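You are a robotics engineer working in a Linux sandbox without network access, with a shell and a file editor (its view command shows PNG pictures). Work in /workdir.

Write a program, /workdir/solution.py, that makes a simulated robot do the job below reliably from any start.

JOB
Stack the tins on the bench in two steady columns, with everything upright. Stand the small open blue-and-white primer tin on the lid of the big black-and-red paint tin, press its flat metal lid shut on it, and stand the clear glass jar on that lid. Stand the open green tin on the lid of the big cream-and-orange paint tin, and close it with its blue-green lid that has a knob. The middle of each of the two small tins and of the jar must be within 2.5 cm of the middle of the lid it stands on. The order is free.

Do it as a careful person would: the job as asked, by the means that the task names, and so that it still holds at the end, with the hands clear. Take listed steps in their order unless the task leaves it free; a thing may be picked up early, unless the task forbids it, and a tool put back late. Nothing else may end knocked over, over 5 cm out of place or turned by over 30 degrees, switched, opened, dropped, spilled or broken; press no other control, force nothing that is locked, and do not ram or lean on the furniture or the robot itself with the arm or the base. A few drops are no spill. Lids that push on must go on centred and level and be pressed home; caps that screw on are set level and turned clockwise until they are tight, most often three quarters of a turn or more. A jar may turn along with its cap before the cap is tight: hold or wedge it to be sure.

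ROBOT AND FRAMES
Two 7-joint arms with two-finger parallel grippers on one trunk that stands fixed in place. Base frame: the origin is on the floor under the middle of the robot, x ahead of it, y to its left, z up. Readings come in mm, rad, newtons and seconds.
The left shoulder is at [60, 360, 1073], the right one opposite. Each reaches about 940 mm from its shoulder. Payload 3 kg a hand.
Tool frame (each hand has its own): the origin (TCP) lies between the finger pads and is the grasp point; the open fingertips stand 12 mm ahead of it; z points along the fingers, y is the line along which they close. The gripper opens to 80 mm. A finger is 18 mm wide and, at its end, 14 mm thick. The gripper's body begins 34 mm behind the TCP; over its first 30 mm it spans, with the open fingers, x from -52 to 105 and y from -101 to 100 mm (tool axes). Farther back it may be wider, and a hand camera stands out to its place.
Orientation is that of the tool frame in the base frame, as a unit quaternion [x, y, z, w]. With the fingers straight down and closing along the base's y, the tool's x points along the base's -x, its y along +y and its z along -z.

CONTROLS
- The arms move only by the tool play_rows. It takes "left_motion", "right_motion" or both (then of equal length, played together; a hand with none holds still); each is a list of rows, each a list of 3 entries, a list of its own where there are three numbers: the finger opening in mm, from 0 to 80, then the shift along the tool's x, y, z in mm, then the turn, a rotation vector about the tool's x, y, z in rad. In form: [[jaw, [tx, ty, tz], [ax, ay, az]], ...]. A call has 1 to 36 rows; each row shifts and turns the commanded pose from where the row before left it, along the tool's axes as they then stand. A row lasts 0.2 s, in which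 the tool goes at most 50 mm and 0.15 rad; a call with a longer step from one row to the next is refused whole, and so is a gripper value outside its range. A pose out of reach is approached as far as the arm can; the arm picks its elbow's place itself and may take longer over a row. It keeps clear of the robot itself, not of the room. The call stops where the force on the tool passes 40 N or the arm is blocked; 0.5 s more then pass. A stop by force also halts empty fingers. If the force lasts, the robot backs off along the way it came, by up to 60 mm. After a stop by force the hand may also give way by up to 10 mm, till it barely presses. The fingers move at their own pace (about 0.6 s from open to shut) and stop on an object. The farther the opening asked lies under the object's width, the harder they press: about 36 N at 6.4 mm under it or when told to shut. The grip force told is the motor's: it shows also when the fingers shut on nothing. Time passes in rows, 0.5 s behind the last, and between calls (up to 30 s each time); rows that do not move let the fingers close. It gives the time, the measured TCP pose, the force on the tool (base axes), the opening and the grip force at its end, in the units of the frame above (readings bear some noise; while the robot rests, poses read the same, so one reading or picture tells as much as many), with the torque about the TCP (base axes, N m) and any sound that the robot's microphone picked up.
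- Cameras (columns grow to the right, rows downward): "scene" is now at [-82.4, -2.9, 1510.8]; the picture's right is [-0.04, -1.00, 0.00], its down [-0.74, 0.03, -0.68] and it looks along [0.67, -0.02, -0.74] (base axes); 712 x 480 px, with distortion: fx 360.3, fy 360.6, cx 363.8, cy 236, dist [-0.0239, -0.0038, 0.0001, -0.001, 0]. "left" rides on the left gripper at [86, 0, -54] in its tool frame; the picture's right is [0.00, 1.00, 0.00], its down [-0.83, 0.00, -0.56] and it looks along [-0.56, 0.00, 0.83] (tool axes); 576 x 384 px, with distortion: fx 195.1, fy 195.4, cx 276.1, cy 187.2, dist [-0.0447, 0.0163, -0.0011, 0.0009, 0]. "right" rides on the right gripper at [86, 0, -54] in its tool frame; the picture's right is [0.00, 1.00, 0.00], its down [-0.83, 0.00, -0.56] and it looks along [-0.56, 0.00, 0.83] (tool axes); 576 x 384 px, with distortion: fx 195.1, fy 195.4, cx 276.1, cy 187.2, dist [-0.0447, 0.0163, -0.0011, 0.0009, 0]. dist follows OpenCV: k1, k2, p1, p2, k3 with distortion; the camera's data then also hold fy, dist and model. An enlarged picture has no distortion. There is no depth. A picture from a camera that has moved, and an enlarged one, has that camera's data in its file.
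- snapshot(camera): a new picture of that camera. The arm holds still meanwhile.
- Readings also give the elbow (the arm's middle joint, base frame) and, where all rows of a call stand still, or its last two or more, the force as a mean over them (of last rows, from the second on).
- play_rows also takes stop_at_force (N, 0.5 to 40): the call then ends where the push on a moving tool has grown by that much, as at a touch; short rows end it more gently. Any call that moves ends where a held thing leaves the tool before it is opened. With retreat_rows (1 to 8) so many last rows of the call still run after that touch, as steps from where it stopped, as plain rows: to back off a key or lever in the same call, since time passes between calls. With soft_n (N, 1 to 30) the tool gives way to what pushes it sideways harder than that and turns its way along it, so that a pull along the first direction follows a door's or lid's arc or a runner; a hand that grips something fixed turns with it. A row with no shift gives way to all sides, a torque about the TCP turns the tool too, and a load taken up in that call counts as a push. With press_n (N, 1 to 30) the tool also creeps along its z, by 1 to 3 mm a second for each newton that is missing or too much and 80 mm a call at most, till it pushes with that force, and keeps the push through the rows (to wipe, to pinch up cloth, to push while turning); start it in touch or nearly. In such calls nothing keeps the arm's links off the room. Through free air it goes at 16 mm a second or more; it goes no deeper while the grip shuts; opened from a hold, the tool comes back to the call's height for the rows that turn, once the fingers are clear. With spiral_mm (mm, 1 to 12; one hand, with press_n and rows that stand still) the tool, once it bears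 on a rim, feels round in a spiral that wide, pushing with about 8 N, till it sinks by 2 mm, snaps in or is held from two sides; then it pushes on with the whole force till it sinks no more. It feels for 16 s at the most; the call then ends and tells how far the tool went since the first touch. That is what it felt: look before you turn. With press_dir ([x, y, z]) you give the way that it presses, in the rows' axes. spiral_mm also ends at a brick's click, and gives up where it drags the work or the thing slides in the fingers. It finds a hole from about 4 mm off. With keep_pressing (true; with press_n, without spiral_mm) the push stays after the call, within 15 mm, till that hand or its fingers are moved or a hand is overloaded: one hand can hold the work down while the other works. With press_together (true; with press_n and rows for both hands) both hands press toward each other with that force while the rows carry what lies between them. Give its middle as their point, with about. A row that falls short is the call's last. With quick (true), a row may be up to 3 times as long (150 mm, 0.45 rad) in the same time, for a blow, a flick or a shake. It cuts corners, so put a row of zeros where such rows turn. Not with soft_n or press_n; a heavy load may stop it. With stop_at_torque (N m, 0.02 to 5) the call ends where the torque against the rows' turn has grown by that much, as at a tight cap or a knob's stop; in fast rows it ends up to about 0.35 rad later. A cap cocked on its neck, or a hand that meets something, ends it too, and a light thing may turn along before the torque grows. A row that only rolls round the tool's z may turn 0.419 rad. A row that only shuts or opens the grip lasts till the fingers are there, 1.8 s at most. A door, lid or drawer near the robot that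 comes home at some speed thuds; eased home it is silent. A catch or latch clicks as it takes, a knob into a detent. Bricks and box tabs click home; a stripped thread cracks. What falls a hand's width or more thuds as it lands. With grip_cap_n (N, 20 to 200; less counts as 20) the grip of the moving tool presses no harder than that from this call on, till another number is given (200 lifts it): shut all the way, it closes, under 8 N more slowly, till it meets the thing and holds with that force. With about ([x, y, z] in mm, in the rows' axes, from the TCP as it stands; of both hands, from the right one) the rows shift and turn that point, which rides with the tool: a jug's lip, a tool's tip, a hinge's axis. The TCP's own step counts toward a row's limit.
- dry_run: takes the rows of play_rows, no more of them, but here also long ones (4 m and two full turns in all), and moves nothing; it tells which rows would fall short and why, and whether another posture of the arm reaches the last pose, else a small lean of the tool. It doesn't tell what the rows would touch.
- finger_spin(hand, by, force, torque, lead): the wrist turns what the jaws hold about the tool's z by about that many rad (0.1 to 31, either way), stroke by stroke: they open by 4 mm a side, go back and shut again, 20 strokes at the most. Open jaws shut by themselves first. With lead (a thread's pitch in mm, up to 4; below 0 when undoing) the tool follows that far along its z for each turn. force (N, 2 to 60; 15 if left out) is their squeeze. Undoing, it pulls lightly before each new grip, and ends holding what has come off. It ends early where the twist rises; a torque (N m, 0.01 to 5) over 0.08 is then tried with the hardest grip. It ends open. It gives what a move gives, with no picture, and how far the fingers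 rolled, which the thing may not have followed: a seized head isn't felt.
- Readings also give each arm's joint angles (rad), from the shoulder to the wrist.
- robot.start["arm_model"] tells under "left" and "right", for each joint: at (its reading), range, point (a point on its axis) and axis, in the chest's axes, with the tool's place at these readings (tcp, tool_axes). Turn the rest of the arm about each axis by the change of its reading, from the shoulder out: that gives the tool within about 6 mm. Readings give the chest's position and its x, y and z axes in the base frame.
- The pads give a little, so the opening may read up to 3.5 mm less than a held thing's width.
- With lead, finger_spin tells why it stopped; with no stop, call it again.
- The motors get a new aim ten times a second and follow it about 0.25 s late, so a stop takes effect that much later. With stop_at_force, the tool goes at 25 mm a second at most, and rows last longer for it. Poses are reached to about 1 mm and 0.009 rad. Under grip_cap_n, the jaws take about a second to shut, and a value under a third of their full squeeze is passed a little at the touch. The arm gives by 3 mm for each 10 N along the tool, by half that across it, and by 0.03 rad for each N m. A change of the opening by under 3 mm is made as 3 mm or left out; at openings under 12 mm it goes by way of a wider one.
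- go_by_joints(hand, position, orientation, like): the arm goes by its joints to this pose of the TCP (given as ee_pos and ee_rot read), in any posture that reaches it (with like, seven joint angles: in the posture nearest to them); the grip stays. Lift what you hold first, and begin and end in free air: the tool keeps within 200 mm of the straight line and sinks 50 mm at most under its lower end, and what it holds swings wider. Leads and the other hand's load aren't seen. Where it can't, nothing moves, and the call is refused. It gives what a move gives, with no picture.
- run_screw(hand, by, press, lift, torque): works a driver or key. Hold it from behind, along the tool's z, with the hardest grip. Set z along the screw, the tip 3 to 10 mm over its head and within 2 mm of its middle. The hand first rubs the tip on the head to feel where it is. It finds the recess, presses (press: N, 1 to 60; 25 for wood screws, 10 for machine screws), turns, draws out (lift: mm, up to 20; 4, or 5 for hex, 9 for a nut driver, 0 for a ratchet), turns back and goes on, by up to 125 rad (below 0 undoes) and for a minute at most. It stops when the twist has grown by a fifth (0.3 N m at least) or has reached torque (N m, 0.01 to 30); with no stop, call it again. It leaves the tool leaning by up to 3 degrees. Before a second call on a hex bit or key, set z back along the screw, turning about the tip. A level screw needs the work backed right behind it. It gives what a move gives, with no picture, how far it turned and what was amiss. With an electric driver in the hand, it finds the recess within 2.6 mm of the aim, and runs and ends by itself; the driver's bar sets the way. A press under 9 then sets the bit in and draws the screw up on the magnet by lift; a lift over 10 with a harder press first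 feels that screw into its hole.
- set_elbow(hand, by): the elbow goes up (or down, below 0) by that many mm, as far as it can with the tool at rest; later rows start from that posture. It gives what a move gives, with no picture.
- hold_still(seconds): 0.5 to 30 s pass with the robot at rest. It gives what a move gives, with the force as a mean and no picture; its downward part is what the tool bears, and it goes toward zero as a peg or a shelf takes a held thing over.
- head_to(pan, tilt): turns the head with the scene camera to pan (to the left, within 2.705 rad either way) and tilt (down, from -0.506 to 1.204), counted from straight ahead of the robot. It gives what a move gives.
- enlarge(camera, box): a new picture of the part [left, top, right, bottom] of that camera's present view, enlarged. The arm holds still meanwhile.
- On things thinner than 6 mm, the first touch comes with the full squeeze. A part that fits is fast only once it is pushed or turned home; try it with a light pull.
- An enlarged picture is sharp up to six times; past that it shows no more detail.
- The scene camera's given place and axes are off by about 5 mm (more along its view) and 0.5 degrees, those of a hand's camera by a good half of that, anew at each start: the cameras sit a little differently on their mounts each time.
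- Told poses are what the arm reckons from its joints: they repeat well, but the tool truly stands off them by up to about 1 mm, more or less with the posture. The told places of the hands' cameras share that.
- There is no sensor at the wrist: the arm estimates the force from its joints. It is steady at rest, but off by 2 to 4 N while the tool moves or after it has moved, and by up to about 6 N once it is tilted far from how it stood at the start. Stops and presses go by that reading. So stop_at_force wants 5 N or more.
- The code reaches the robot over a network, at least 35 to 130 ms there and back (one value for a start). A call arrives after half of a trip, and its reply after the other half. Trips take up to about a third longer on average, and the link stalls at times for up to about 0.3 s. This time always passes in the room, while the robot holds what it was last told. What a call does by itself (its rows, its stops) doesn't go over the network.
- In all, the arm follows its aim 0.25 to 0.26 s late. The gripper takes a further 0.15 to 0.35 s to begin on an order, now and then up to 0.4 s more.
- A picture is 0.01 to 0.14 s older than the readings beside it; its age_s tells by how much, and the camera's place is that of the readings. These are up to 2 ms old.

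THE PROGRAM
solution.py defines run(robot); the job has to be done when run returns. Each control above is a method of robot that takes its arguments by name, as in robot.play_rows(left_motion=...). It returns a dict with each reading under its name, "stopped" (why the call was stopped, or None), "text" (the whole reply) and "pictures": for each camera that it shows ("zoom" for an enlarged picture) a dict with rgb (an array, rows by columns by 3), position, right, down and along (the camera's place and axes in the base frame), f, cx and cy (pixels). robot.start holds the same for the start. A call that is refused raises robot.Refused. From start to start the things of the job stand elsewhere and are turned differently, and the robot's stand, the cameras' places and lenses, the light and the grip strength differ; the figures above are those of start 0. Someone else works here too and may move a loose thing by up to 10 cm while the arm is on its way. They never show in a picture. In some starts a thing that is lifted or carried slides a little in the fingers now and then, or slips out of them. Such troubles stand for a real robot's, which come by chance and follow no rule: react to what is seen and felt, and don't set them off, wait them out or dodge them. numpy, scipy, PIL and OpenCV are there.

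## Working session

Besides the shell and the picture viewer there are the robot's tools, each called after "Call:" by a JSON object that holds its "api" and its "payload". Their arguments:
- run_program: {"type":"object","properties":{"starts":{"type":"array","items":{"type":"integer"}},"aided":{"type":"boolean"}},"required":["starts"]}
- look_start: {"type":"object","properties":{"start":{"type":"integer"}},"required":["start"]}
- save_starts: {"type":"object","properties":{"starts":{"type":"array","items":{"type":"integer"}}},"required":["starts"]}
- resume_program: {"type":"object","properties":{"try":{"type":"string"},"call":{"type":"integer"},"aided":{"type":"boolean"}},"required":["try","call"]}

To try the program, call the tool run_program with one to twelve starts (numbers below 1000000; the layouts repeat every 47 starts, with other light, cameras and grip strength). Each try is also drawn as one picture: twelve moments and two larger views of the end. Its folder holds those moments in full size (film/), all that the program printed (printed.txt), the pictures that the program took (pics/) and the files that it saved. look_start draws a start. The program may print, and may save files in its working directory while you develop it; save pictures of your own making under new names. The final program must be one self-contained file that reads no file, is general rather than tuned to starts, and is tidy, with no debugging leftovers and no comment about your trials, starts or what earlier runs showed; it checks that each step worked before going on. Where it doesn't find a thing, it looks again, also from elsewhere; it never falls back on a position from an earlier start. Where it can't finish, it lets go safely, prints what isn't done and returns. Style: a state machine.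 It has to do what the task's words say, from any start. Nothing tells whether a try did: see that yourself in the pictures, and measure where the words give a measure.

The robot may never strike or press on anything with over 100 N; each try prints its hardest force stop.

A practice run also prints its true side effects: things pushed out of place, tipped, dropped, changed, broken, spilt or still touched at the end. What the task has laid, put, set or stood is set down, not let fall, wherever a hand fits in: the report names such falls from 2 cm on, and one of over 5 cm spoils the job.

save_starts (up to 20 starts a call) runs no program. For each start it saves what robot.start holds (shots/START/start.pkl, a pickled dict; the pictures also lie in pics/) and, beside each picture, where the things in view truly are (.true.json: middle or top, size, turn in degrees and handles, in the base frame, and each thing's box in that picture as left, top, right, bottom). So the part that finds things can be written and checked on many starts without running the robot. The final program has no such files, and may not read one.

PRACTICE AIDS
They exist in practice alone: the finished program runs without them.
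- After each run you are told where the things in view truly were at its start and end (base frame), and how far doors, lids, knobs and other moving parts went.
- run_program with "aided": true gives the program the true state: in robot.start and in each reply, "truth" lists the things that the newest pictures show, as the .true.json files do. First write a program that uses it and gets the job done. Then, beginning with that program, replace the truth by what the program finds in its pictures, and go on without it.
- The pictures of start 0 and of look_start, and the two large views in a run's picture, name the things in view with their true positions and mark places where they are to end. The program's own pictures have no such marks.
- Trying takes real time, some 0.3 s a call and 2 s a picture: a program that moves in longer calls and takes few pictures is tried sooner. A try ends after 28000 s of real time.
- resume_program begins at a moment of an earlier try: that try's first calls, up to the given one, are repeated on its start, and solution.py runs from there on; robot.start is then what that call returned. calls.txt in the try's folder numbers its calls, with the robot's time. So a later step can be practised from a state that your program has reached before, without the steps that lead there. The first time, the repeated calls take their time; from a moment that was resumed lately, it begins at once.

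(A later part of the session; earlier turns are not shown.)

```bash
cd /workdir && sed -n 1,330p src/d_job.py
```

```text
# -------------------------------------------------------------------------- handling

class Grip(NamedTuple):
    """A way to hold a thing from above: by which arm, how tilted, and where from its foot."""
    arm: Arm
    tilt: float
    aside: float
    height: float

    def pose(self, foot, angle):
        rot = leaning(angle, self.tilt)
        return Pose(foot + self.aside * rot[:, 1] + self.height * UP, rot)


def crowding(gap, wanted=25.0):
    """A cost that grows as a gap gets narrower than wanted."""
    return 40 * max(0.0, 1 - gap / wanted) ** 2


def by_cost(options):
    """The second parts of (cost, choice) pairs, cheapest first."""
    return [choice for _, choice in sorted(options, key=lambda option: option[0])]


class Worker:
    """The skills that the steps of the job are made of."""

    HOVER_HEIGHT = BENCH_HEIGHT + 205     # keeps the hand above whatever stands on the bench
    APPROACH = 50.0                       # things are brought in so far above their seat
    LEVEL_POSTURE = np.array([-0.9, 0.3, 0.2, 2.7, 1.8, 1.4, -1.4])
    MIRROR = np.array([-1, 1, -1, 1, -1, 1, -1])

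    def __init__(self, robot):
        self.link, self.world = Link(robot), World()
        self.arms = {side: Arm(self.link, side) for side in ("left", "right")}
        self.eyes = Eyes(self.link, self.arms, self.world)

    # Moving about

    def travel(self, arm, goal):
        """Go to the goal over the things, once the other arm is out of the way."""
        if goal is not arm.rest:
            self.make_way_for(arm)
        start = arm.pose
        for height in min(start.pos[2], goal.pos[2]) + np.arange(0, 520, 10):
            way = start.no_lower_than(height), goal.no_lower_than(height)
            swept = [arm.points(pose) for pose in way[0].toward(way[1], np.linspace(0, 1, 20))]
            if self.world.clearance(np.vstack(swept)) > 28:
                break
        stops = [*way, goal]
        stops = [pose for pose, last in zip(stops, [start, *stops])
                 if not (np.allclose(pose.pos, last.pos) and np.allclose(pose.rot, last.rot))]
        if not arm.reaches(*stops):
            raise OutOfReach(f"the {arm.side} arm can't get to {goal.pos.round()}")
        arm.move(*stops)

    def make_way_for(self, arm):
        for other in self.arms.values():
            if other is not arm:
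                self.park(other)

    def park(self, arm):
        if arm.is_level:
            arm.swing_to(arm.rest, arm.home_posture)
            arm.is_level = False
        elif np.linalg.norm(arm.pose.pos - arm.rest.pos) > 20:
            self.travel(arm, arm.rest)

    def stance(self, grip, foot, skip=()):
        """The cost and the pose of the roomiest way to turn that grip round a foot."""
        options = []
        for turn in range(-80, 81, 20):
            pose = grip.pose(foot, grip.arm.bearing(foot) + turn)
            cost = (crowding(self.world.clearance(pose.to_base(HAND_POINTS), skip))
                    + grip.arm.strain(pose) / 2 + grip.arm.strain(pose.raised(60)) / 2
                    + (turn / 50) ** 2 + ((grip.tilt - 8) / 18) ** 2)
            options.append((cost, pose))
        return min(options, key=lambda option: option[0])

    # Looking

    def hover(self, top, arms=None):
        """Bring a hand's camera over a point; gives the arm."""
        height = max(110.0, self.HOVER_HEIGHT - top[2])
        options = []
        for arm, tilt in product(arms or self.arms.values(), (-10, 0, 10, 20, 30, 40)):
            back = 1.5 * tilt * direction(arm.bearing(top))
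            cost, pose = self.stance(Grip(arm, tilt, 0, height), top - back)
            options.append((cost, (arm, pose)))
        arm, pose = by_cost(options)[0]
        while self.world.clearance(arm.points(pose)) < 30:
            pose = pose.raised(10)
        self.travel(arm, pose)
        return arm

    def measure(self, arm, name):
        """Place the thing anew, by the hand's camera or else the head's; gives how far off it was."""
        old = self.world.feet[name]
        for camera, span, leeway in ((arm.side, 28, 0.13), (arm.side, 130, 0.0), ("scene", 40, 0.0)):
            if self.eyes.sight(camera, name, old, span, leeway):
                return apart(old, self.world.feet[name])
        self.world.lose(name)
        raise Trouble(f"the {SHAPES[name].title} doesn't show where it was")

    def examine(self, name, arms=None):
        """Measure the thing from right above it; gives the arm."""
        for _ in range(3):
            arm = self.hover(self.world.top(name), arms)
            if self.measure(arm, name) < 25:
                break
        return arm

    def check_support(self, arm):
        """Tells whether what the held thing goes on is still in its place; else finds it."""
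        name = SUPPORT[arm.load.name]
        old = self.world.feet[name]
        view = self.eyes.whole(arm.side)
        if self.eyes.confirms(view, name):
            return True
        foot = self.eyes.match(view, name, old, 130)
        if foot is not None:
            self.world.feet[name] = foot
        elif not self.eyes.sight("scene", name, old, 130):
            raise Trouble(f"the {SHAPES[name].title} doesn't show where it was")
        return apart(old, self.world.feet[name]) < 8

    def check_wall_grip(self, arm):
        """Make sure that the thing whose wall is held stands on the expected side of the fingers."""
        name, pose, view = arm.load.name, arm.pose, self.eyes.whole(arm.side)
        feet = [pose.turned(pose.pos, UP, turn).to_base(arm.load.foot) for turn in range(-12, 348, 12)]
        scores = [view.fit(name, foot, 5)[0] for foot in feet]
        if max(scores[3:]) > max(scores[:3]) + 0.15:
            raise Trouble(f"the fingers hold the {SHAPES[name].title} by another side than they should")

    # Taking and setting down from above

    def grips(self, name):
        """All ways to hold the thing: a tin or the jar by its wall, a lid by its knob."""
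        ways = list(product(self.arms.values(), WALL_GRIP_DEPTHS))
        if name not in WALL_RADIUS:
            return [Grip(arm, tilt, 0, KNOB_GRIP_HEIGHT) for arm, tilt in ways]
        return [Grip(arm, tilt, side * WALL_RADIUS[name], SHAPES[name].height - WALL_GRIP_DEPTHS[tilt])
                for arm, tilt in ways for side in (1, -1)]

    def choose_grip(self, name):
        """The best grip that reaches both the thing and its seat."""
        options = []
        for grip in self.grips(name):
            take_cost, take = self.stance(grip, self.world.feet[name], [name])
            put_cost, put = self.stance(grip, self.world.seat(name), [name, SUPPORT[name]])
            options.append((take_cost + put_cost, (grip, take, put)))
        for grip, take, put in by_cost(options)[:6]:
            above = put.raised(self.APPROACH + SKIRT_DEPTH)
            self.make_way_for(grip.arm)
            if grip.arm.reaches(take.raised(100), take, take.no_lower_than(above.pos[2]), above, put):
                return grip
        raise Trouble(f"no arm can take the {SHAPES[name].title} to its place")

    def approach(self, grip, name):
        """Bring the open fingers to the thing, looking on the way; gives up if anything was moved."""
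        arm, planned = grip.arm, dict(self.world.feet)
        pose = self.stance(grip, planned[name], [name])[1]
        above = pose.raised(100).no_lower_than(self.HOVER_HEIGHT)
        self.travel(arm, above)
        self.eyes.glance(arm.side)
        self.measure(arm, name)
        pose = pose.shifted(self.world.feet[name] - planned[name])
        if self.world.differs_from(planned):
            return False
        arm.creep(pose.raised(40))
        if not self.eyes.confirms(self.eyes.whole(arm.side), name):
            arm.move(above)
            if self.measure(arm, name) > 6:
                return False
            arm.creep(pose.raised(40))
        arm.creep(pose)
        return True

    def shut_on(self, arm, name, widths):
        """Shut the fingers, and make sure by their gap that they hold the thing."""
        arm.set_jaw(0)
        if not widths[0] < arm.width < widths[1]:
            raise Trouble(f"the fingers shut to {arm.width} mm, not on the {SHAPES[name].title}")
        arm.load = Load(name, arm.pose.to_tool(self.world.feet.pop(name)), arm.pose)
        self.world.lost.pop(name, None)

    def take(self, name, jaw, widths):
        """Grip the thing from above, once its support is measured; gives the grip."""
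        for _ in range(4):
            grip = self.choose_grip(name)
            self.examine(SUPPORT[name], [grip.arm])
            grip.arm.jaw = jaw
            if self.approach(grip, name):
                self.shut_on(grip.arm, name, widths)
                return grip
        raise Trouble(f"the {SHAPES[name].title} doesn't stay in one place")

    def bring(self, arm, pose_over):
        """Carry the held thing over its support; gives the pose at which they would touch."""
        support = SUPPORT[arm.load.name]
        arm.move(arm.pose.raised(25))
        for _ in range(3):
            pose = pose_over(self.world.top(support))
            self.travel(arm, pose.raised(self.APPROACH))
            if self.check_support(arm):
                return pose
        raise Trouble(f"the {SHAPES[support].title} doesn't stay in one place")

    @staticmethod
    def set_down(arm, pose):
        """Lower the held thing until it is borne; a touch well above the pose has to be felt twice."""
        is_borne = (all(arm.feel(pose.raised(7), force=7, stride=3) for _ in range(2))
                    or arm.feel(pose.raised(-9), force=5.5, stride=1))
        if not is_borne or arm.pose.pos[2] > pose.pos[2] + MOST_SAG + 12:
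            raise Trouble(f"the {SHAPES[arm.load.name].title} isn't borne at the height of its seat")

    def let_go(self, arm, jaw, height):
        """Open the fingers on a thing that stands with its foot at that height."""
        load, arm.load = arm.load, None
        self.world.feet[load.name] = flat(arm.pose.to_base(load.foot)) + height * UP
        arm.set_jaw(jaw)

    def stand(self, name):
        """Carry a tin or the jar by its wall and stand it on its support."""
        grip = self.take(name, jaw=38.0, widths=(1.5, 11.0))
        arm = grip.arm
        self.check_wall_grip(arm)
        self.set_down(arm, self.bring(arm, lambda top: self.stance(grip, top, [SUPPORT[name]])[1]))
        self.let_go(arm, 32, self.world.seat(name)[2])
        arm.creep(arm.pose.raised(45))
        self.examine(name, [arm])
        if not self.world.is_seated(name):
            raise Trouble(f"the {SHAPES[name].title} stands off the middle")

    def hook_on(self, arm, on_rim):
        """Tip the knob lid, catch the tin's rim with its low side and level it, which centres it."""
        low_side = on_rim.rot[:, 1] * np.sign(on_rim.to_tool(arm.shoulder)[1] or 1)
        pivot = self.world.top("green") + SHAPES["green"].radius * low_side
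        tipped = on_rim.turned(pivot, np.cross(UP, low_side), 14)
        dip = -SKIRT_DEPTH / 2 * UP
        arm.move(tipped.shifted(12 * low_side).raised(20))
        for pose, overhang in ((tipped, 12), (tipped, -1), (on_rim, -7), (on_rim, 0)):
            if arm.feel(pose.shifted(dip + overhang * low_side), force=7, stride=1.5):
                if pose is tipped:
                    arm.move(arm.pose.raised(12), on_rim.raised(8))
                return

    def cap(self):
        """Carry the knob lid to the green tin and push it over the rim."""
        name = "knob lid"
        grip = self.take(name, jaw=50.0, widths=(14.0, 25.0))
        arm = grip.arm
        on_rim = self.bring(arm, lambda top: self.stance(grip, top, [SUPPORT[name]])[1])
        self.hook_on(arm, on_rim)
        for search in ({}, {"spiral_mm": 7}, {}):
            arm.press(15, [arm.pose] * 12, **search)
            if self.heard_shut():
                break
        else:
            raise Trouble("the lid with the knob doesn't go over the green tin")
        self.let_go(arm, 50, self.world.seat(name)[2])
        arm.creep(arm.pose.raised(35))

    def heard_shut(self):
        """Has one more lid snapped shut than is noted, and not popped open again?"""
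        return self.link.shut_lids > len(self.world.shut)

    # Pressing with the fingertips

    def fingertips_on(self, name, point, arm, tilts):
        """The pose that sets the lowest edge of the fingertips on a point of a lid."""
        grips = [Grip(arm, tilt, 0, 12) for tilt in tilts]
        stances = [self.stance(grip, point, [name, SUPPORT[name]]) for grip in grips]
        tilt, rot = by_cost((cost, (tilt, pose.rot)) for tilt, (cost, pose) in zip(tilts, stances))[0]
        return Pose(point - rot @ [9 * np.sign(tilt), 0, 12], rot)

    def press_shut(self, name):
        """Press on the middle of a lid that lies on its tin, and listen for the snap."""
        arm = self.examine(name)
        pose = self.fingertips_on(name, self.world.top(name), arm, (0, 15, 25))
        arm.jaw = 0.0
        self.travel(arm, pose.raised(40))
        arm.feel(pose.raised(3))
        arm.press(26, [arm.pose] * 14)
        arm.move(pose.raised(40))
        if not self.heard_shut():
            raise Trouble(f"the {SHAPES[name].title} didn't snap shut")
        self.world.note_shut(name)

    # The flat lid

    def drag(self, arm, shift):
        """Slide the flat lid a little way under the fingertips, then measure it again."""
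        name = "flat lid"
        pose = self.fingertips_on(name, self.world.top(name) - 0.25 * shift, arm, (0,))
        arm.jaw = 30.0
        arm.move(pose.no_lower_than(arm.pose.pos[2]))
        arm.creep(pose.raised(4))
        arm.press(6, [arm.pose] * 6)
        shares = np.linspace(0, 1, int(np.linalg.norm(shift) / 4) + 3)
        arm.press(6, arm.pose.toward(arm.pose.shifted(shift), shares))
        arm.move(arm.pose.raised(85))
        self.world.feet[name] = self.world.feet[name] + 0.8 * shift
        self.measure(arm, name)

    def pinches(self, lid, edge):
        """(cost, (arm, side, pose)) for the ways to pinch the flat lid where it juts over the edge."""
        name, options = "flat lid", []
        for arm, side, swing in product(self.arms.values(), (1, -1), range(25, 80, 5)):
            angle = arm.bearing(lid) + side * swing
            spoke = edge.angle + np.clip(angle - edge.angle, -25, 25)
            skew = np.radians(abs(angle - spoke))
            radius = SHAPES[name].radius - PINCH_DEPTH + 12 * np.cos(skew) + 9 * np.sin(skew)
            pose = Pose(lid - radius * direction(spoke) + 1.7 * UP, level(angle, side * UP))
            laid = self.laying_pose(arm, side, pose.to_tool(lid), self.world.seat(name))
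            body = pose.to_base(HAND_POINTS[HAND_POINTS[:, 2] <= -34])
            drawn_back = pose.shifted(-30 * direction(angle))
            cost = (crowding(-edge.inset(body).max(), 15) + crowding(self.world.clearance(body, [name]))
                    + crowding(trunk_clearance(drawn_back.to_base(HAND_POINTS), arm.shoulder))
                    + crowding(self.world.clearance(laid.to_base(HAND_POINTS), [SUPPORT[name]]))
                    + sum(map(arm.strain, (pose, pose.no_lower_than(arm.shoulder[2]), laid)))
                    + ((swing - 32) / 20) ** 2 + 4 * skew ** 2 + 3 * (side == arm.outward))
            options.append((cost, (arm, side, pose)))
        return options

    @staticmethod
    def laying_pose(arm, side, held_at, top):
        """The pose that lays the pinched lid on the tin's rim, the lower finger just outside it."""
        rot = level(arm.bearing(top) + side * 43, side * UP)
        to_lid = rot @ held_at
```

```bash
cd /workdir && sed -n 330,620p src/d_job.py; cat dev.py; cat rs.py; cat ed.py
```

```text
        to_lid = rot @ held_at
        return Pose(top - to_lid - (PINCH_DEPTH + 4) * direction(heading(to_lid)), rot)

    def slide_to_edge(self):
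        """Drag the flat lid until it juts over the bench's front edge; gives that edge."""
        name = "flat lid"
        arm = self.examine(name)
        edge = find_edge(self.eyes.glance(arm.side), self.world.feet[name])
        if edge is None:
            arm = self.hover(self.world.feet[name] - 90 * direction(heading(self.world.feet[name])), [arm])
            edge = find_edge(self.eyes.whole(arm.side), self.world.feet[name])
        if edge is None:
            raise Trouble("the bench's edge doesn't show")
        lid = self.world.feet[name]
        nearest = lid - (edge.inset(lid) - LID_INSET) * direction(edge.angle)
        spots = [nearest + along * direction(edge.angle + 90) for along in range(-120, 121, 40)]
        goal = min(spots, key=lambda spot: apart(spot, nearest) / 8
                   + min(cost for cost, _ in self.pinches(spot, edge)))
        for _ in range(9):
            lid = self.world.feet[name]
            if edge.inset(lid) < LID_INSET + 3 and apart(lid, goal) < 25:
                return edge
            self.drag(arm, (goal - lid) * min(1.0, 65 / apart(goal, lid)))
        raise Trouble("the flat lid doesn't slide to the bench's edge")

    def pinch(self, edge):
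        """Take the flat lid by the part that juts over the edge; gives the arm and its side."""
        name, tried = "flat lid", None
        for arm, side, pose in by_cost(self.pinches(self.world.feet[name], edge))[:6]:
            before = pose.shifted(-30 * pose.rot[:, 2])
            if (arm, side) != tried:
                tried = arm, side
                for each in self.arms.values():
                    self.park(each)
                arm.is_level, arm.jaw = True, 30.0
                arm.swing_to(before.raised(130), self.LEVEL_POSTURE * (self.MIRROR if side == arm.outward else 1))
            laid = self.laying_pose(arm, side, pose.to_tool(self.world.feet[name]), self.world.seat(name))
            above = laid.raised(self.APPROACH + 25)
            if arm.reaches(before, pose, pose.no_lower_than(above.pos[2]), above, laid):
                arm.move(before.raised(130))
                arm.creep(before)
                arm.feel(pose, force=7)
                self.shut_on(arm, name, (1.0, 6.0))
                return arm, side
        raise Trouble("no arm can pinch the flat lid")

    def lay(self, edge):
        """Lay the flat lid on the primer tin, and push it flush with the tin's wall."""
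        name, tin = "flat lid", "primer"
        arm, side = self.pinch(edge)
        self.set_down(arm, self.bring(arm, lambda top: self.laying_pose(arm, side, arm.load.foot, top)))
        self.let_go(arm, 24, self.world.seat(name)[2])
        arm.move(arm.pose.shifted(-50 * arm.pose.rot[:, 2]))

        rim, angle = self.world.top(tin), heading(self.world.top(tin) - self.world.feet[name])
        angle = heading(arm.pose.rot[:, 2]) + np.clip(angle - heading(arm.pose.rot[:, 2]), -15, 15)
        arm.jaw = 64.0
        touching = np.sqrt(SHAPES[tin].radius ** 2 - (arm.jaw / 2) ** 2) + 12
        flush = Pose(rim - touching * direction(angle), level(angle, direction(angle - 90)))
        arm.move(flush.shifted(-60 * direction(angle)), flush.shifted(-30 * direction(angle)))
        arm.feel(flush.shifted(3 * direction(angle)), force=6, stride=2)
        self.world.feet[name] = rim
        arm.move(flush.shifted(-40 * direction(angle)), flush.shifted(-70 * direction(angle)).raised(130))
        self.park(arm)

    # After trouble

    def free_hand(self, arm):
        """Put back what the hand holds, open it and take it out of the way."""
        if arm.load:
            place = arm.load.taken_at
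            height = place.to_base(arm.load.foot)[2]
            if np.linalg.norm(arm.pose.pos - place.pos) > 5:
                self.travel(arm, place.raised(self.APPROACH))
                arm.feel(place.raised(-5), force=6, stride=1.5)
            self.let_go(arm, arm.width + 25, height)
        elif arm.jaw == 0:
            arm.set_jaw(min(arm.width + 25, 80))
        if arm.is_level:
            arm.move(arm.pose.shifted(-30 * arm.pose.rot[:, 2]))
            arm.move(arm.pose.raised(130))
        self.park(arm)


def trunk_clearance(points, shoulder):
    """The least gap between the points and the robot's own deck and shoulder."""
    deck = np.max([points[:, 0] - 160, abs(points[:, 1]) - 500, points[:, 2] - 740], axis=0)
    return min(deck.min(), np.linalg.norm(flat(points - shoulder), axis=1).min() - 110)


# --------------------------------------------------------------------------- the job

class State(Enum):
    SURVEY = auto()
    CALIBRATE = auto()
    STAND_PRIMER = auto()
    SLIDE_FLAT_LID = auto()
    LAY_FLAT_LID = auto()
    PRESS_FLAT_LID = auto()
    STAND_GREEN = auto()
    CAP_GREEN = auto()
    PRESS_KNOB_LID = auto()
    STAND_JAR = auto()
    RECOVER = auto()
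    FINISH = auto()
    DONE = auto()


class Job:
    """The state machine: each state has a method of its name that gives the next state."""

    MOST_TRIES = 6
    MOST_RECOVERIES = 18
    SUBJECT = {State.STAND_PRIMER: "primer", State.SLIDE_FLAT_LID: "flat lid",
               State.LAY_FLAT_LID: "flat lid", State.PRESS_FLAT_LID: "flat lid",
               State.STAND_GREEN: "green", State.CAP_GREEN: "knob lid",
               State.PRESS_KNOB_LID: "knob lid", State.STAND_JAR: "jar"}

    def __init__(self, robot):
        self.worker = Worker(robot)
        self.world, self.eyes, self.arms = self.worker.world, self.worker.eyes, self.worker.arms
        self.tries = Counter()
        self.handled = []
        self.edge = None

    def run(self):
        state = State.SURVEY
        while state is not State.DONE:
            self.tries[state] += 1
            if state in self.SUBJECT:
                self.handled.append(self.SUBJECT[state])
            try:
                state = getattr(self, state.name.lower())()
            except Trouble as trouble:
                print(f"{state.name}: {trouble}")
                state = State.RECOVER if self.tries[State.RECOVER] < self.MOST_RECOVERIES else State.FINISH

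    def next_step(self):
        """The first step that is still to be done and can be tried."""
        world = self.world
        due = {
            State.CALIBRATE: not self.tries[State.CALIBRATE],
            State.STAND_PRIMER: not world.is_seated("primer") and not world.is_up("flat lid"),
            State.SLIDE_FLAT_LID: world.is_seated("primer") and not world.is_up("flat lid"),
            State.PRESS_FLAT_LID: world.is_up("flat lid") and "flat lid" not in world.shut,
            State.STAND_GREEN: not world.is_seated("green") and not world.is_up("knob lid"),
            State.CAP_GREEN: world.is_seated("green") and not world.is_up("knob lid"),
            State.PRESS_KNOB_LID: world.is_up("knob lid") and "knob lid" not in world.shut,
            State.STAND_JAR: "flat lid" in world.shut and not world.is_seated("jar"),
        }
        for state, is_due in due.items():
            name = self.SUBJECT.get(state)
            at_hand = name is None or {name, SUPPORT[name]} <= set(world.feet)
            if is_due and at_hand and self.tries[state] < self.MOST_TRIES:
                return state
        return State.FINISH

    def missing(self):
        return [name for name in SHAPES if name not in self.world.feet]

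    def search(self, camera, views, grid, names):
        """Look closely at the places of the grid where the views suggest the named things."""
        for name in names:
            places = [place for place in likely_places(views, name, grid) if self.world.can_stand(name, place)]
            for place in places[:3]:
                if self.eyes.sight(camera, name, place, 35):
                    break

    def searches(self):
        """Search for the missing things in ever more ways, pausing after each."""
        ahead = np.array([550.0, 0.0, BENCH_HEIGHT])
        is_start = self.tries[State.SURVEY] == 1
        views = [view for view, _ in self.eyes.latest.values()] if is_start else [self.eyes.whole("scene")]
        solid = [name for name in self.missing() if not SHAPES[name].glass]
        yield self.search("scene", views, square_grid(ahead, 1000, 2.5)[:, 180:-180], solid)

        middle = np.mean([flat(foot) for foot in self.world.feet.values()] or [flat(ahead)], axis=0)
        across = direction(heading(middle) + 90)
        spots = [middle + side * across + BENCH_HEIGHT * UP for side in (0, -280, 280, -560, 560)]
        for spot in spots[:3]:
            view = self.eyes.enlarged("scene", spot, 260, 110)
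            yield self.search("scene", [view], square_grid(spot, 320, 1.1), self.missing())

        for name, support in SUPPORT.items():
            if name in self.missing() and name in self.handled and support in self.world.feet:
                seat = self.world.seat(name)
                arm = self.worker.hover(seat + SHAPES[name].height * UP)
                yield self.eyes.sight(arm.side, name, seat, 60)

        for spot in spots:
            arm = self.worker.hover(spot - 60 * direction(heading(middle)) + 190 * UP)
            view = self.eyes.whole(arm.side)
            yield self.search(arm.side, [view], square_grid(spot, 320, 1.2), self.missing())

    def survey(self):
        """Find the things that have no known place, looking from elsewhere as long as one is missing."""
        for _ in self.searches():
            if set(self.missing()) <= {"timer"}:
                break
        self.eyes.sort_lookalikes()
        return self.next_step()

    def calibrate(self):
        """Let each hand's camera see one thing from several sides, then reconcile all cameras."""
        for arm in self.arms.values():
            near = [name for name in ("flat lid", "primer", "green", "knob lid")
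                    if name in self.world.feet and 330 < apart(self.world.feet[name], arm.shoulder) < 720]
            if near:
                name = near[0]
                for turn, tilt, back, rise in ((0, 15, 70, 0), (-80, 0, 0, 0), (0, -10, 0, 40), (80, 0, 0, 0)):
                    top = self.world.top(name)
                    angle = arm.bearing(top) + turn
                    pose = Pose(top + 130 * UP - back * direction(angle), leaning(angle, tilt))
                    with suppress(OutOfReach):
                        self.worker.travel(arm, pose.no_lower_than(Worker.HOVER_HEIGHT).raised(rise))
                        self.eyes.glance(arm.side)
        self.eyes.calibrate()
        return self.next_step()

    def stand_primer(self):
        self.worker.stand("primer")
        return self.next_step()

    def slide_flat_lid(self):
        self.edge = self.worker.slide_to_edge()
        return State.LAY_FLAT_LID

    def lay_flat_lid(self):
        self.worker.lay(self.edge)
        return self.next_step()

    def press_flat_lid(self):
        self.worker.press_shut("flat lid")
        return self.next_step()

    def stand_green(self):
        self.worker.stand("green")
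        return self.next_step()

    def cap_green(self):
        self.worker.cap()
        return self.next_step()

    def press_knob_lid(self):
        self.worker.press_shut("knob lid")
        return self.next_step()

    def stand_jar(self):
        self.worker.stand("jar")
        return self.next_step()

    def recover(self):
        """Free the hands, then look anew for the thing that was handled last."""
        for arm in self.arms.values():
            self.worker.free_hand(arm)
        if self.handled:
            self.world.lose(self.handled[-1])
        return State.SURVEY

    def finish(self):
        """Take the hands clear and say what isn't done."""
        for arm in self.arms.values():
            try:
                self.worker.free_hand(arm)
            except Trouble as trouble:
                print(f"FINISH: {trouble}")
        for name, support in SUPPORT.items():
            if not self.world.is_seated(name):
                print(f"Not done: the {SHAPES[name].title} isn't in place on the {SHAPES[support].title}.")
            elif name.endswith("lid") and name not in self.world.shut:
                print(f"Not done: the {SHAPES[name].title} isn't pressed shut.")
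        return State.DONE


def run(robot):
    Job(robot).run()


# ======================= dev only =======================
import resource, pickle, time, traceback
np.set_printoptions(precision=1, suppress=True, linewidth=200)
TRUTH = {}
DATA = []
def log(*a):
    with open('log.txt', 'a') as f: print(*a, file=f)
def _truth(things):
    big = []
    for t in things or []:
        if 'size' not in t: continue
        n = t['name']; k = {'primer tin': 'primer', 'brush jar': 'jar', 'spacer tin': 'green', 'setting timer': 'timer'}.get(n)
        if n == 'lid':
            if sorted(t['size'])[1] > 135 and 'handles' not in t:
                if not any(apart(np.array(b['centre']), np.array(t['centre'])) < 20 for b in big): big.append(t)
            else: k = 'knob lid' if 'handles' in t else 'flat lid'
        if k: _set(k, t)
    if 'black' not in TRUTH and len(big) == 2:
        big.sort(key=lambda t: -t['centre'][1]); TRUTH['black'], TRUTH['cream'] = big
    elif 'black' in TRUTH:
        for t in big: _set(min(('black', 'cream'), key=lambda k: apart(np.array(TRUTH[k]['centre']), np.array(t['centre']))), t)
def _set(k, t):
    if k in TRUTH and (np.linalg.norm(np.subtract(t['centre'], TRUTH[k]['centre'])) > 1.5 or abs(t['tilt'] - TRUTH[k]['tilt']) > 1):
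        log('        TRUE', k, TRUTH[k]['centre'], '->', t['centre'], 'tilt', t['tilt'], t['foot_top_z'])
    TRUTH[k] = t
def _err(name, foot):
    return (foot[:2] - TRUTH[name]['centre'][:2]) if name in TRUTH else None
_N = [0]
_call = Link.call
def call(self, control, **a):
    r = _call(self, control, **a); _N[0] += 1
    h = a.get('hand') or ('left' if 'left_motion' in a else 'right' if 'right_motion' in a else None)
    extra = [l for l in r['text'].split('\n') if l.startswith('heard')]
    if control == 'dry_run':
        if 'every row' not in r['text']: log('    #%d dry' % _N[0], r['text'][:200])
    elif h:
        opts = {k: v for k, v in a.items() if k in ('stop_at_force', 'press_n', 'spiral_mm')}
        log('    #%d %.1f' % (_N[0], r['time_s']), h[0], control[:4], len(a.get(h + '_motion', [])), opts or '', r[h + '_ee_pos'], 'F', r[h + '_force'], 'T', r[h + '_ft_torque'], 'w', r[h + '_width'], r[h + '_grasp_force'], 'q', np.array(r[h + '_joint angles']), (r['stopped'] or '')[:90], *extra)
    _truth(r.get('truth'))
    return r
Link.call = call
_view = Eyes.view
def view(self, camera, picture):
    v = _view(self, camera, picture); v.idx = len(DATA)
    p = dict(picture); p['rgb'] = None
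    DATA.append(dict(n=_N[0], camera=camera, pic=p, offset=self.offsets[camera], bodies=v.bodies, truth=dict(TRUTH), pose=tuple(self.carrier(camera)), by=[f.name for f in traceback.extract_stack()[-9:-1]], finds=[]))
    return v
Eyes.view = view
_find = View.find
def find(self, name, near, span):
    r = _find(self, name, near, span); DATA[self.idx]['finds'].append((name, near, span))
    by = [f.name for f in traceback.extract_stack()[-4:-1]]
    log('      #%d find' % _N[0], by[1], self.camera, name, span, 'pitch %.2f' % self.pitch(near), ' '.join('%.2f' % s for s, _ in r), r[0][1] if r else None, 'err', _err(name, r[0][1]) if r else None)
    return r
View.find = find
_fit = View.fit
def fit(self, name, foot, span, **k):
    r = _fit(self, name, foot, span, **k)
    if k: log('      #%d fit' % _N[0], name, '%.2f' % r[0], r[1] - foot, 'err', _err(name, r[1]))
    return r
View.fit = fit
_edge = find_edge
def find_edge(view, lid):
    e = _edge(view, lid); log('      EDGE', e, e and e.inset(lid)); return e
def _wrap(name):
    f = getattr(Job, name)
    def g(self):
        log('STATE', name, '#%d' % _N[0], 't=%.0f' % self.worker.link.readings['time_s'], 'rss=%d' % (resource.getrusage(0).ru_maxrss // 1024), 'sys=%.0f' % resource.getrusage(0).ru_stime, 'cpu %.0f' % time.process_time())
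        try: r = f(self)
        except Trouble as t:
            log('TROUBLE', name, t); raise
        log('  world', ' '.join('%s%s' % (k, _err(k, v) if k in TRUTH else v) for k, v in self.world.feet.items()))
        if name == 'calibrate': log('  offsets', {k: np.r_[v[:3], v[3:] * 1000] for k, v in self.eyes.offsets.items()})
        return r
    setattr(Job, name, g)
for _s in State:
    if _s is not State.DONE: _wrap(_s.name.lower())
_choose = Worker.choose_grip
def choose(self, name):
    g = _choose(self, name); log('  GRIP', name, g.arm.side, g[1:]); return g
Worker.choose_grip = choose
_run = run
def run(robot):
    _truth(robot.start.get('truth'))
    try: _run(robot)
    except Exception:
        log(traceback.format_exc()); raise
    finally: pickle.dump(DATA, open('data.pkl', 'wb'))
# one-line summaries of dev runs
import sys,glob,re,pickle,numpy as np
for run in sorted(glob.glob('runs/%s_*'%sys.argv[1]),key=lambda r:int(r.split('start')[1])):
    L=open(run+'/log.txt').read().split('\n')
    tr=[l[8:] for l in L if l.startswith('TROUBLE')]+['CRASH '+L[-3] for l in L if l.startswith('Traceback')]
    t=[l for l in L if l.startswith('STATE')][-1].split()
    print(run[5:],*t[3:],'snaps',sum('heard: snap' in l or ', snap' in l for l in L),'spiral' if any('spiral' in l for l in L) else '',set(re.findall(r'heard: (\w+)','\n'.join(L)))-{'snap'} or '','grips',sum('GRIP' in l for l in L),'maxtilt',max([0]+[int(x) for x in re.findall(r'TRUE.* tilt (\d+)','\n'.join(L))]),'|',' ; '.join(tr)[:400])
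class Ed:
    def __init__(s,f): s.f='/workdir/src/'+f; s.s=open(s.f).read()
    def r(s,a,b,n=1):
        assert s.s.count(a)==n or n is None and a in s.s,(s.s.count(a),a); s.s=s.s.replace(a,b); return s
    def span(s,a,b,new):
        assert s.s.count(a)==1,(s.s.count(a),a); i=s.s.index(a); j=s.s.index(b,i+1); s.s=s.s[:i]+new+s.s[j:]; return s
    def w(s): open(s.f,'w').write(s.s)
```

Call:
{"api": "run_program", "payload": {"starts": [26,27,29,31,33,35,36,37], "aided": true}}

```text
start 26: the program ran to its end; ended at 431 s after 288 calls; force stops 0; side effects: none; picture: runs/018_start26/film.png
truly, at the start (base frame, mm): primer tin middle [783.0, 356.0, 820.0], turned 103.0 degrees; lid middle [760.0, 150.0, 921.0], turned -90.0 degrees; lid middle [600.0, 450.0, 764.0], turned -90.0 degrees; brush jar middle [617.0, 35.0, 817.0], turned -87.0 degrees; spacer tin middle [583.0, -145.0, 829.0], turned 46.0 degrees; lid middle [780.0, -50.0, 921.0], turned -90.0 degrees; lid middle [620.0, -350.0, 784.0], turned -90.0 degrees; emulsion tin middle [780.0, -50.0, 840.0], turned -90.0 degrees
truly, at the end (base frame, mm): primer tin middle [760.0, 152.0, 981.0], turned 85.0 degrees; lid middle [760.0, 150.0, 921.0], turned -90.0 degrees; lid middle [760.0, 152.0, 1042.0], turned -126.0 degrees; brush jar middle [761.0, 151.0, 1099.0], turned -99.0 degrees; spacer tin middle [781.0, -47.0, 990.0], turned 68.0 degrees; lid middle [780.0, -50.0, 921.0], turned -90.0 degrees; lid middle [781.0, -47.0, 1065.0], turned -67.0 degrees
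truly, parts that move: dial turns from 0 (shut) to 355 (open) degrees: 0 at the start, 0 to 0 on the way, 0 at the end; fixings drawer slides from 0 (shut) to 330 (open) mm: 0 at the start, 0 to 0 on the way, 0 at the end; safety drawer slides from 0 (shut) to 330 (open) mm: 0 at the start, 0 to 0 on the way, 0 at the end
STAND_JAR: the glass jar doesn't show where it was
Not done: the glass jar isn't in place on the flat metal lid.

start 27: the program ran to its end; ended at 390 s after 227 calls; force stops 0; side effects: none; picture: runs/018_start27/film.png
truly, at the start (base frame, mm): primer tin middle [737.0, 333.0, 820.0], turned -23.0 degrees; lid middle [760.0, 50.0, 921.0], turned -90.0 degrees; lid middle [600.0, 350.0, 764.0], turned -90.0 degrees; brush jar middle [608.0, -29.0, 817.0], turned -151.0 degrees; spacer tin middle [600.0, -208.0, 829.0], turned -85.0 degrees; lid middle [780.0, -150.0, 921.0], turned -90.0 degrees; lid middle [620.0, -450.0, 784.0], turned -90.0 degrees; dial middle [580.0, 110.0, 810.0], turned to 0.0 degrees (shut 0.0, open 355.0); setting timer middle [580.0, 110.0, 779.0], turned -90.0 degrees
truly, at the end (base frame, mm): primer tin middle [762.0, 48.0, 981.0], turned -65.0 degrees; lid middle [760.0, 50.0, 921.0], turned -90.0 degrees; lid middle [762.0, 48.0, 1042.0], turned -116.0 degrees; brush jar middle [764.0, 47.0, 1098.0], turned -159.0 degrees; spacer tin middle [780.0, -150.0, 990.0], turned -67.0 degrees; lid middle [780.0, -150.0, 921.0], turned -90.0 degrees; lid middle [780.0, -150.0, 1065.0], turned -65.0 degrees
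truly, parts that move: dial turns from 0 (shut) to 355 (open) degrees: 0 at the start, 0 to 0 on the way, 0 at the end; fixings drawer slides from 0 (shut) to 330 (open) mm: 0 at the start, 0 to 0 on the way, 0 at the end; safety drawer slides from 0 (shut) to 330 (open) mm: 0 at the start, 0 to 0 on the way, 0 at the end

start 29: the program ran to its end; ended at 400 s after 234 calls; force stops 0; side effects: none; picture: runs/018_start29/film.png
truly, at the start (base frame, mm): primer tin middle [739.0, 351.0, 820.0], turned -50.0 degrees; lid middle [742.0, 152.0, 921.0], turned -87.0 degrees; lid middle [600.0, 400.0, 764.0], turned -90.0 degrees; brush jar middle [582.0, -113.0, 817.0], turned 36.0 degrees; spacer tin middle [689.0, -257.0, 829.0], turned 81.0 degrees; lid middle [750.0, -106.0, 921.0], turned -177.0 degrees; lid middle [620.0, -400.0, 784.0], turned -90.0 degrees; emulsion tin middle [750.0, -106.0, 840.0], turned -177.0 degrees; dial middle [580.0, 160.0, 810.0], turned to 0.0 degrees (shut 0.0, open 355.0); setting timer middle [580.0, 160.0, 779.0], turned -90.0 degrees; masonry paint tin middle [742.0, 152.0, 840.0], turned -87.0 degrees
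truly, at the end (base frame, mm): primer tin middle [747.0, 150.0, 981.0], turned -63.0 degrees; lid middle [742.0, 152.0, 921.0], turned -87.0 degrees; lid middle [747.0, 150.0, 1042.0], turned -114.0 degrees; brush jar middle [750.0, 148.0, 1098.0], turned 78.0 degrees; spacer tin middle [748.0, -105.0, 990.0], turned 74.0 degrees; lid middle [750.0, -106.0, 921.0], turned -177.0 degrees; lid middle [748.0, -105.0, 1065.0], turned -67.0 degrees
truly, parts that move: dial turns from 0 (shut) to 355 (open) degrees: 0 at the start, 0 to 0 on the way, 0 at the end; fixings drawer slides from 0 (shut) to 330 (open) mm: 0 at the start, 0 to 0 on the way, 0 at the end; safety drawer slides from 0 (shut) to 330 (open) mm: 0 at the start, 0 to 0 on the way, 0 at the end
STAND_JAR: the glass jar doesn't show where it was

start 31: the program ran to its end; ended at 398 s after 281 calls; force stops 0; side effects: spacer tin/cap on the floor; picture: runs/018_start31/film.png
truly, at the start (base frame, mm): primer tin middle [726.0, 329.0, 820.0], turned 64.0 degrees; lid middle [760.0, 50.0, 921.0], turned -90.0 degrees; lid middle [600.0, 350.0, 764.0], turned -90.0 degrees; brush jar middle [585.0, 20.0, 817.0], turned 100.0 degrees; spacer tin middle [583.0, -232.0, 829.0], turned 76.0 degrees; lid middle [754.0, -156.0, 921.0], turned 103.0 degrees; lid middle [620.0, -450.0, 784.0], turned -90.0 degrees
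truly, at the end (base frame, mm): primer tin middle [759.0, 49.0, 981.0], turned 62.0 degrees; lid middle [760.0, 50.0, 921.0], turned -90.0 degrees; lid middle [759.0, 49.0, 1042.0], turned -118.0 degrees; brush jar middle [762.0, 48.0, 1099.0], turned 93.0 degrees; spacer tin middle [755.0, -153.0, 990.0], turned 81.0 degrees; lid middle [754.0, -156.0, 921.0], turned 103.0 degrees; lid middle [206.0, -303.0, 22.0], turned -160.0 degrees
truly, parts that move: dial turns from 0 (shut) to 355 (open) degrees: 0 at the start, 0 to 0 on the way, 0 at the end; fixings drawer slides from 0 (shut) to 330 (open) mm: 0 at the start, 0 to 0 on the way, 0 at the end; safety drawer slides from 0 (shut) to 330 (open) mm: 0 at the start, 0 to 0 on the way, 0 at the end
CAP_GREEN: the lid with the knob left the fingers
Not done: the lid with the knob isn't in place on the green tin.

start 33: the program ran to its end; ended at 357 s after 212 calls; force stops 0; side effects: none; picture: runs/018_start33/film.png
truly, at the start (base frame, mm): primer tin middle [728.0, 303.0, 820.0], turned 47.0 degrees; lid middle [741.0, 119.0, 921.0], turned -169.0 degrees; lid middle [600.0, 400.0, 764.0], turned -90.0 degrees; brush jar middle [581.0, 3.0, 817.0], turned -76.0 degrees; spacer tin middle [711.0, -263.0, 829.0], turned -78.0 degrees; lid middle [739.0, -88.0, 921.0], turned -109.0 degrees; lid middle [620.0, -400.0, 784.0], turned -90.0 degrees; emulsion tin middle [739.0, -88.0, 840.0], turned -109.0 degrees; dial middle [580.0, 160.0, 810.0], turned to 0.0 degrees (shut 0.0, open 355.0)
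truly, at the end (base frame, mm): primer tin middle [741.0, 119.0, 981.0], turned 31.0 degrees; lid middle [741.0, 119.0, 921.0], turned -169.0 degrees; lid middle [741.0, 119.0, 1042.0], turned -118.0 degrees; brush jar middle [742.0, 119.0, 1098.0], turned -85.0 degrees; spacer tin middle [736.0, -87.0, 990.0], turned -64.0 degrees; lid middle [739.0, -88.0, 921.0], turned -109.0 degrees; lid middle [737.0, -87.0, 1065.0], turned -64.0 degrees
truly, parts that move: dial turns from 0 (shut) to 355 (open) degrees: 0 at the start, 0 to 0 on the way, 0 at the end; fixings drawer slides from 0 (shut) to 330 (open) mm: 0 at the start, 0 to 0 on the way, 0 at the end; safety drawer slides from 0 (shut) to 330 (open) mm: 0 at the start, 0 to 0 on the way, 0 at the end

start 35: the program ran to its end; ended at 360 s after 212 calls; force stops 0; side effects: none; picture: runs/018_start35/film.png
truly, at the start (base frame, mm): primer tin middle [750.0, 335.0, 820.0], turned -83.0 degrees; lid middle [714.0, 92.0, 921.0], turned 85.0 degrees; lid middle [600.0, 350.0, 764.0], turned -90.0 degrees; brush jar middle [645.0, -84.0, 817.0], turned -79.0 degrees; spacer tin middle [602.0, -257.0, 829.0], turned 167.0 degrees; lid middle [780.0, -150.0, 921.0], turned -90.0 degrees; lid middle [620.0, -450.0, 784.0], turned -90.0 degrees; emulsion tin middle [780.0, -150.0, 840.0], turned -90.0 degrees
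truly, at the end (base frame, mm): primer tin middle [718.0, 89.0, 981.0], turned -100.0 degrees; lid middle [714.0, 92.0, 921.0], turned 85.0 degrees; lid middle [718.0, 89.0, 1042.0], turned -114.0 degrees; brush jar middle [720.0, 87.0, 1098.0], turned -74.0 degrees; spacer tin middle [778.0, -144.0, 990.0], turned -170.0 degrees; lid middle [780.0, -150.0, 921.0], turned -90.0 degrees; lid middle [778.0, -144.0, 1066.0], turned -64.0 degrees
truly, parts that move: dial turns from 0 (shut) to 355 (open) degrees: 0 at the start, 0 to 0 on the way, 0 at the end; fixings drawer slides from 0 (shut) to 330 (open) mm: 0 at the start, 0 to 0 on the way, 0 at the end; safety drawer slides from 0 (shut) to 330 (open) mm: 0 at the start, 0 to 0 on the way, 0 at the end

start 36: the program ran to its end; ended at 397 s after 244 calls; force stops 0; side effects: none; picture: runs/018_start36/film.png
truly, at the start (base frame, mm): primer tin middle [774.0, 335.0, 820.0], turned 46.0 degrees; lid middle [726.0, 137.0, 921.0], turned -63.0 degrees; lid middle [600.0, 400.0, 764.0], turned -90.0 degrees; brush jar middle [569.0, -62.0, 817.0], turned 177.0 degrees; spacer tin middle [642.0, -238.0, 829.0], turned 108.0 degrees; lid middle [757.0, -71.0, 921.0], turned 170.0 degrees; lid middle [620.0, -400.0, 784.0], turned -90.0 degrees; dial middle [580.0, 160.0, 810.0], turned to 0.0 degrees (shut 0.0, open 355.0)
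truly, at the end (base frame, mm): primer tin middle [725.0, 136.0, 981.0], turned 27.0 degrees; lid middle [726.0, 137.0, 921.0], turned -63.0 degrees; lid middle [725.0, 136.0, 1042.0], turned -118.0 degrees; brush jar middle [726.0, 135.0, 1098.0], turned -144.0 degrees; spacer tin middle [759.0, -70.0, 990.0], turned 114.0 degrees; lid middle [757.0, -71.0, 921.0], turned 170.0 degrees; lid middle [759.0, -70.0, 1065.0], turned -60.0 degrees
truly, parts that move: dial turns from 0 (shut) to 355 (open) degrees: 0 at the start, 0 to 0 on the way, 0 at the end; fixings drawer slides from 0 (shut) to 330 (open) mm: 0 at the start, 0 to 0 on the way, 0 at the end; safety drawer slides from 0 (shut) to 330 (open) mm: 0 at the start, 0 to 0 on the way, 0 at the end
CAP_GREEN: the lid with the knob left the fingers

start 37: the program ran to its end; ended at 358 s after 214 calls; force stops 0; side effects: none; picture: runs/018_start37/film.png
truly, at the start (base frame, mm): primer tin middle [752.0, 320.0, 820.0], turned 63.0 degrees; lid middle [712.0, 139.0, 921.0], turned 0.0 degrees; lid middle [600.0, 400.0, 764.0], turned -90.0 degrees; brush jar middle [549.0, -15.0, 817.0], turned 175.0 degrees; spacer tin middle [720.0, -263.0, 829.0], turned 20.0 degrees; lid middle [735.0, -85.0, 921.0], turned 17.0 degrees; lid middle [620.0, -400.0, 784.0], turned -90.0 degrees; dial middle [580.0, 160.0, 810.0], turned to 0.0 degrees (shut 0.0, open 355.0); emulsion tin middle [735.0, -85.0, 840.0], turned 17.0 degrees; masonry paint tin middle [712.0, 139.0, 840.0], turned 0.0 degrees; setting timer middle [580.0, 160.0, 779.0], turned -90.0 degrees
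truly, at the end (base frame, mm): primer tin middle [714.0, 137.0, 981.0], turned 47.0 degrees; lid middle [712.0, 139.0, 921.0], turned 0.0 degrees; lid middle [714.0, 137.0, 1042.0], turned -119.0 degrees; brush jar middle [714.0, 136.0, 1098.0], turned -173.0 degrees; spacer tin middle [737.0, -83.0, 990.0], turned 33.0 degrees; lid middle [735.0, -85.0, 921.0], turned 17.0 degrees; lid middle [737.0, -83.0, 1065.0], turned -64.0 degrees
truly, parts that move: dial turns from 0 (shut) to 355 (open) degrees: 0 at the start, 0 to 0 on the way, 0 at the end; fixings drawer slides from 0 (shut) to 330 (open) mm: 0 at the start, 0 to 0 on the way, 0 at the end; safety drawer slides from 0 (shut) to 330 (open) mm: 0 at the start, 0 to 0 on the way, 0 at the end
```

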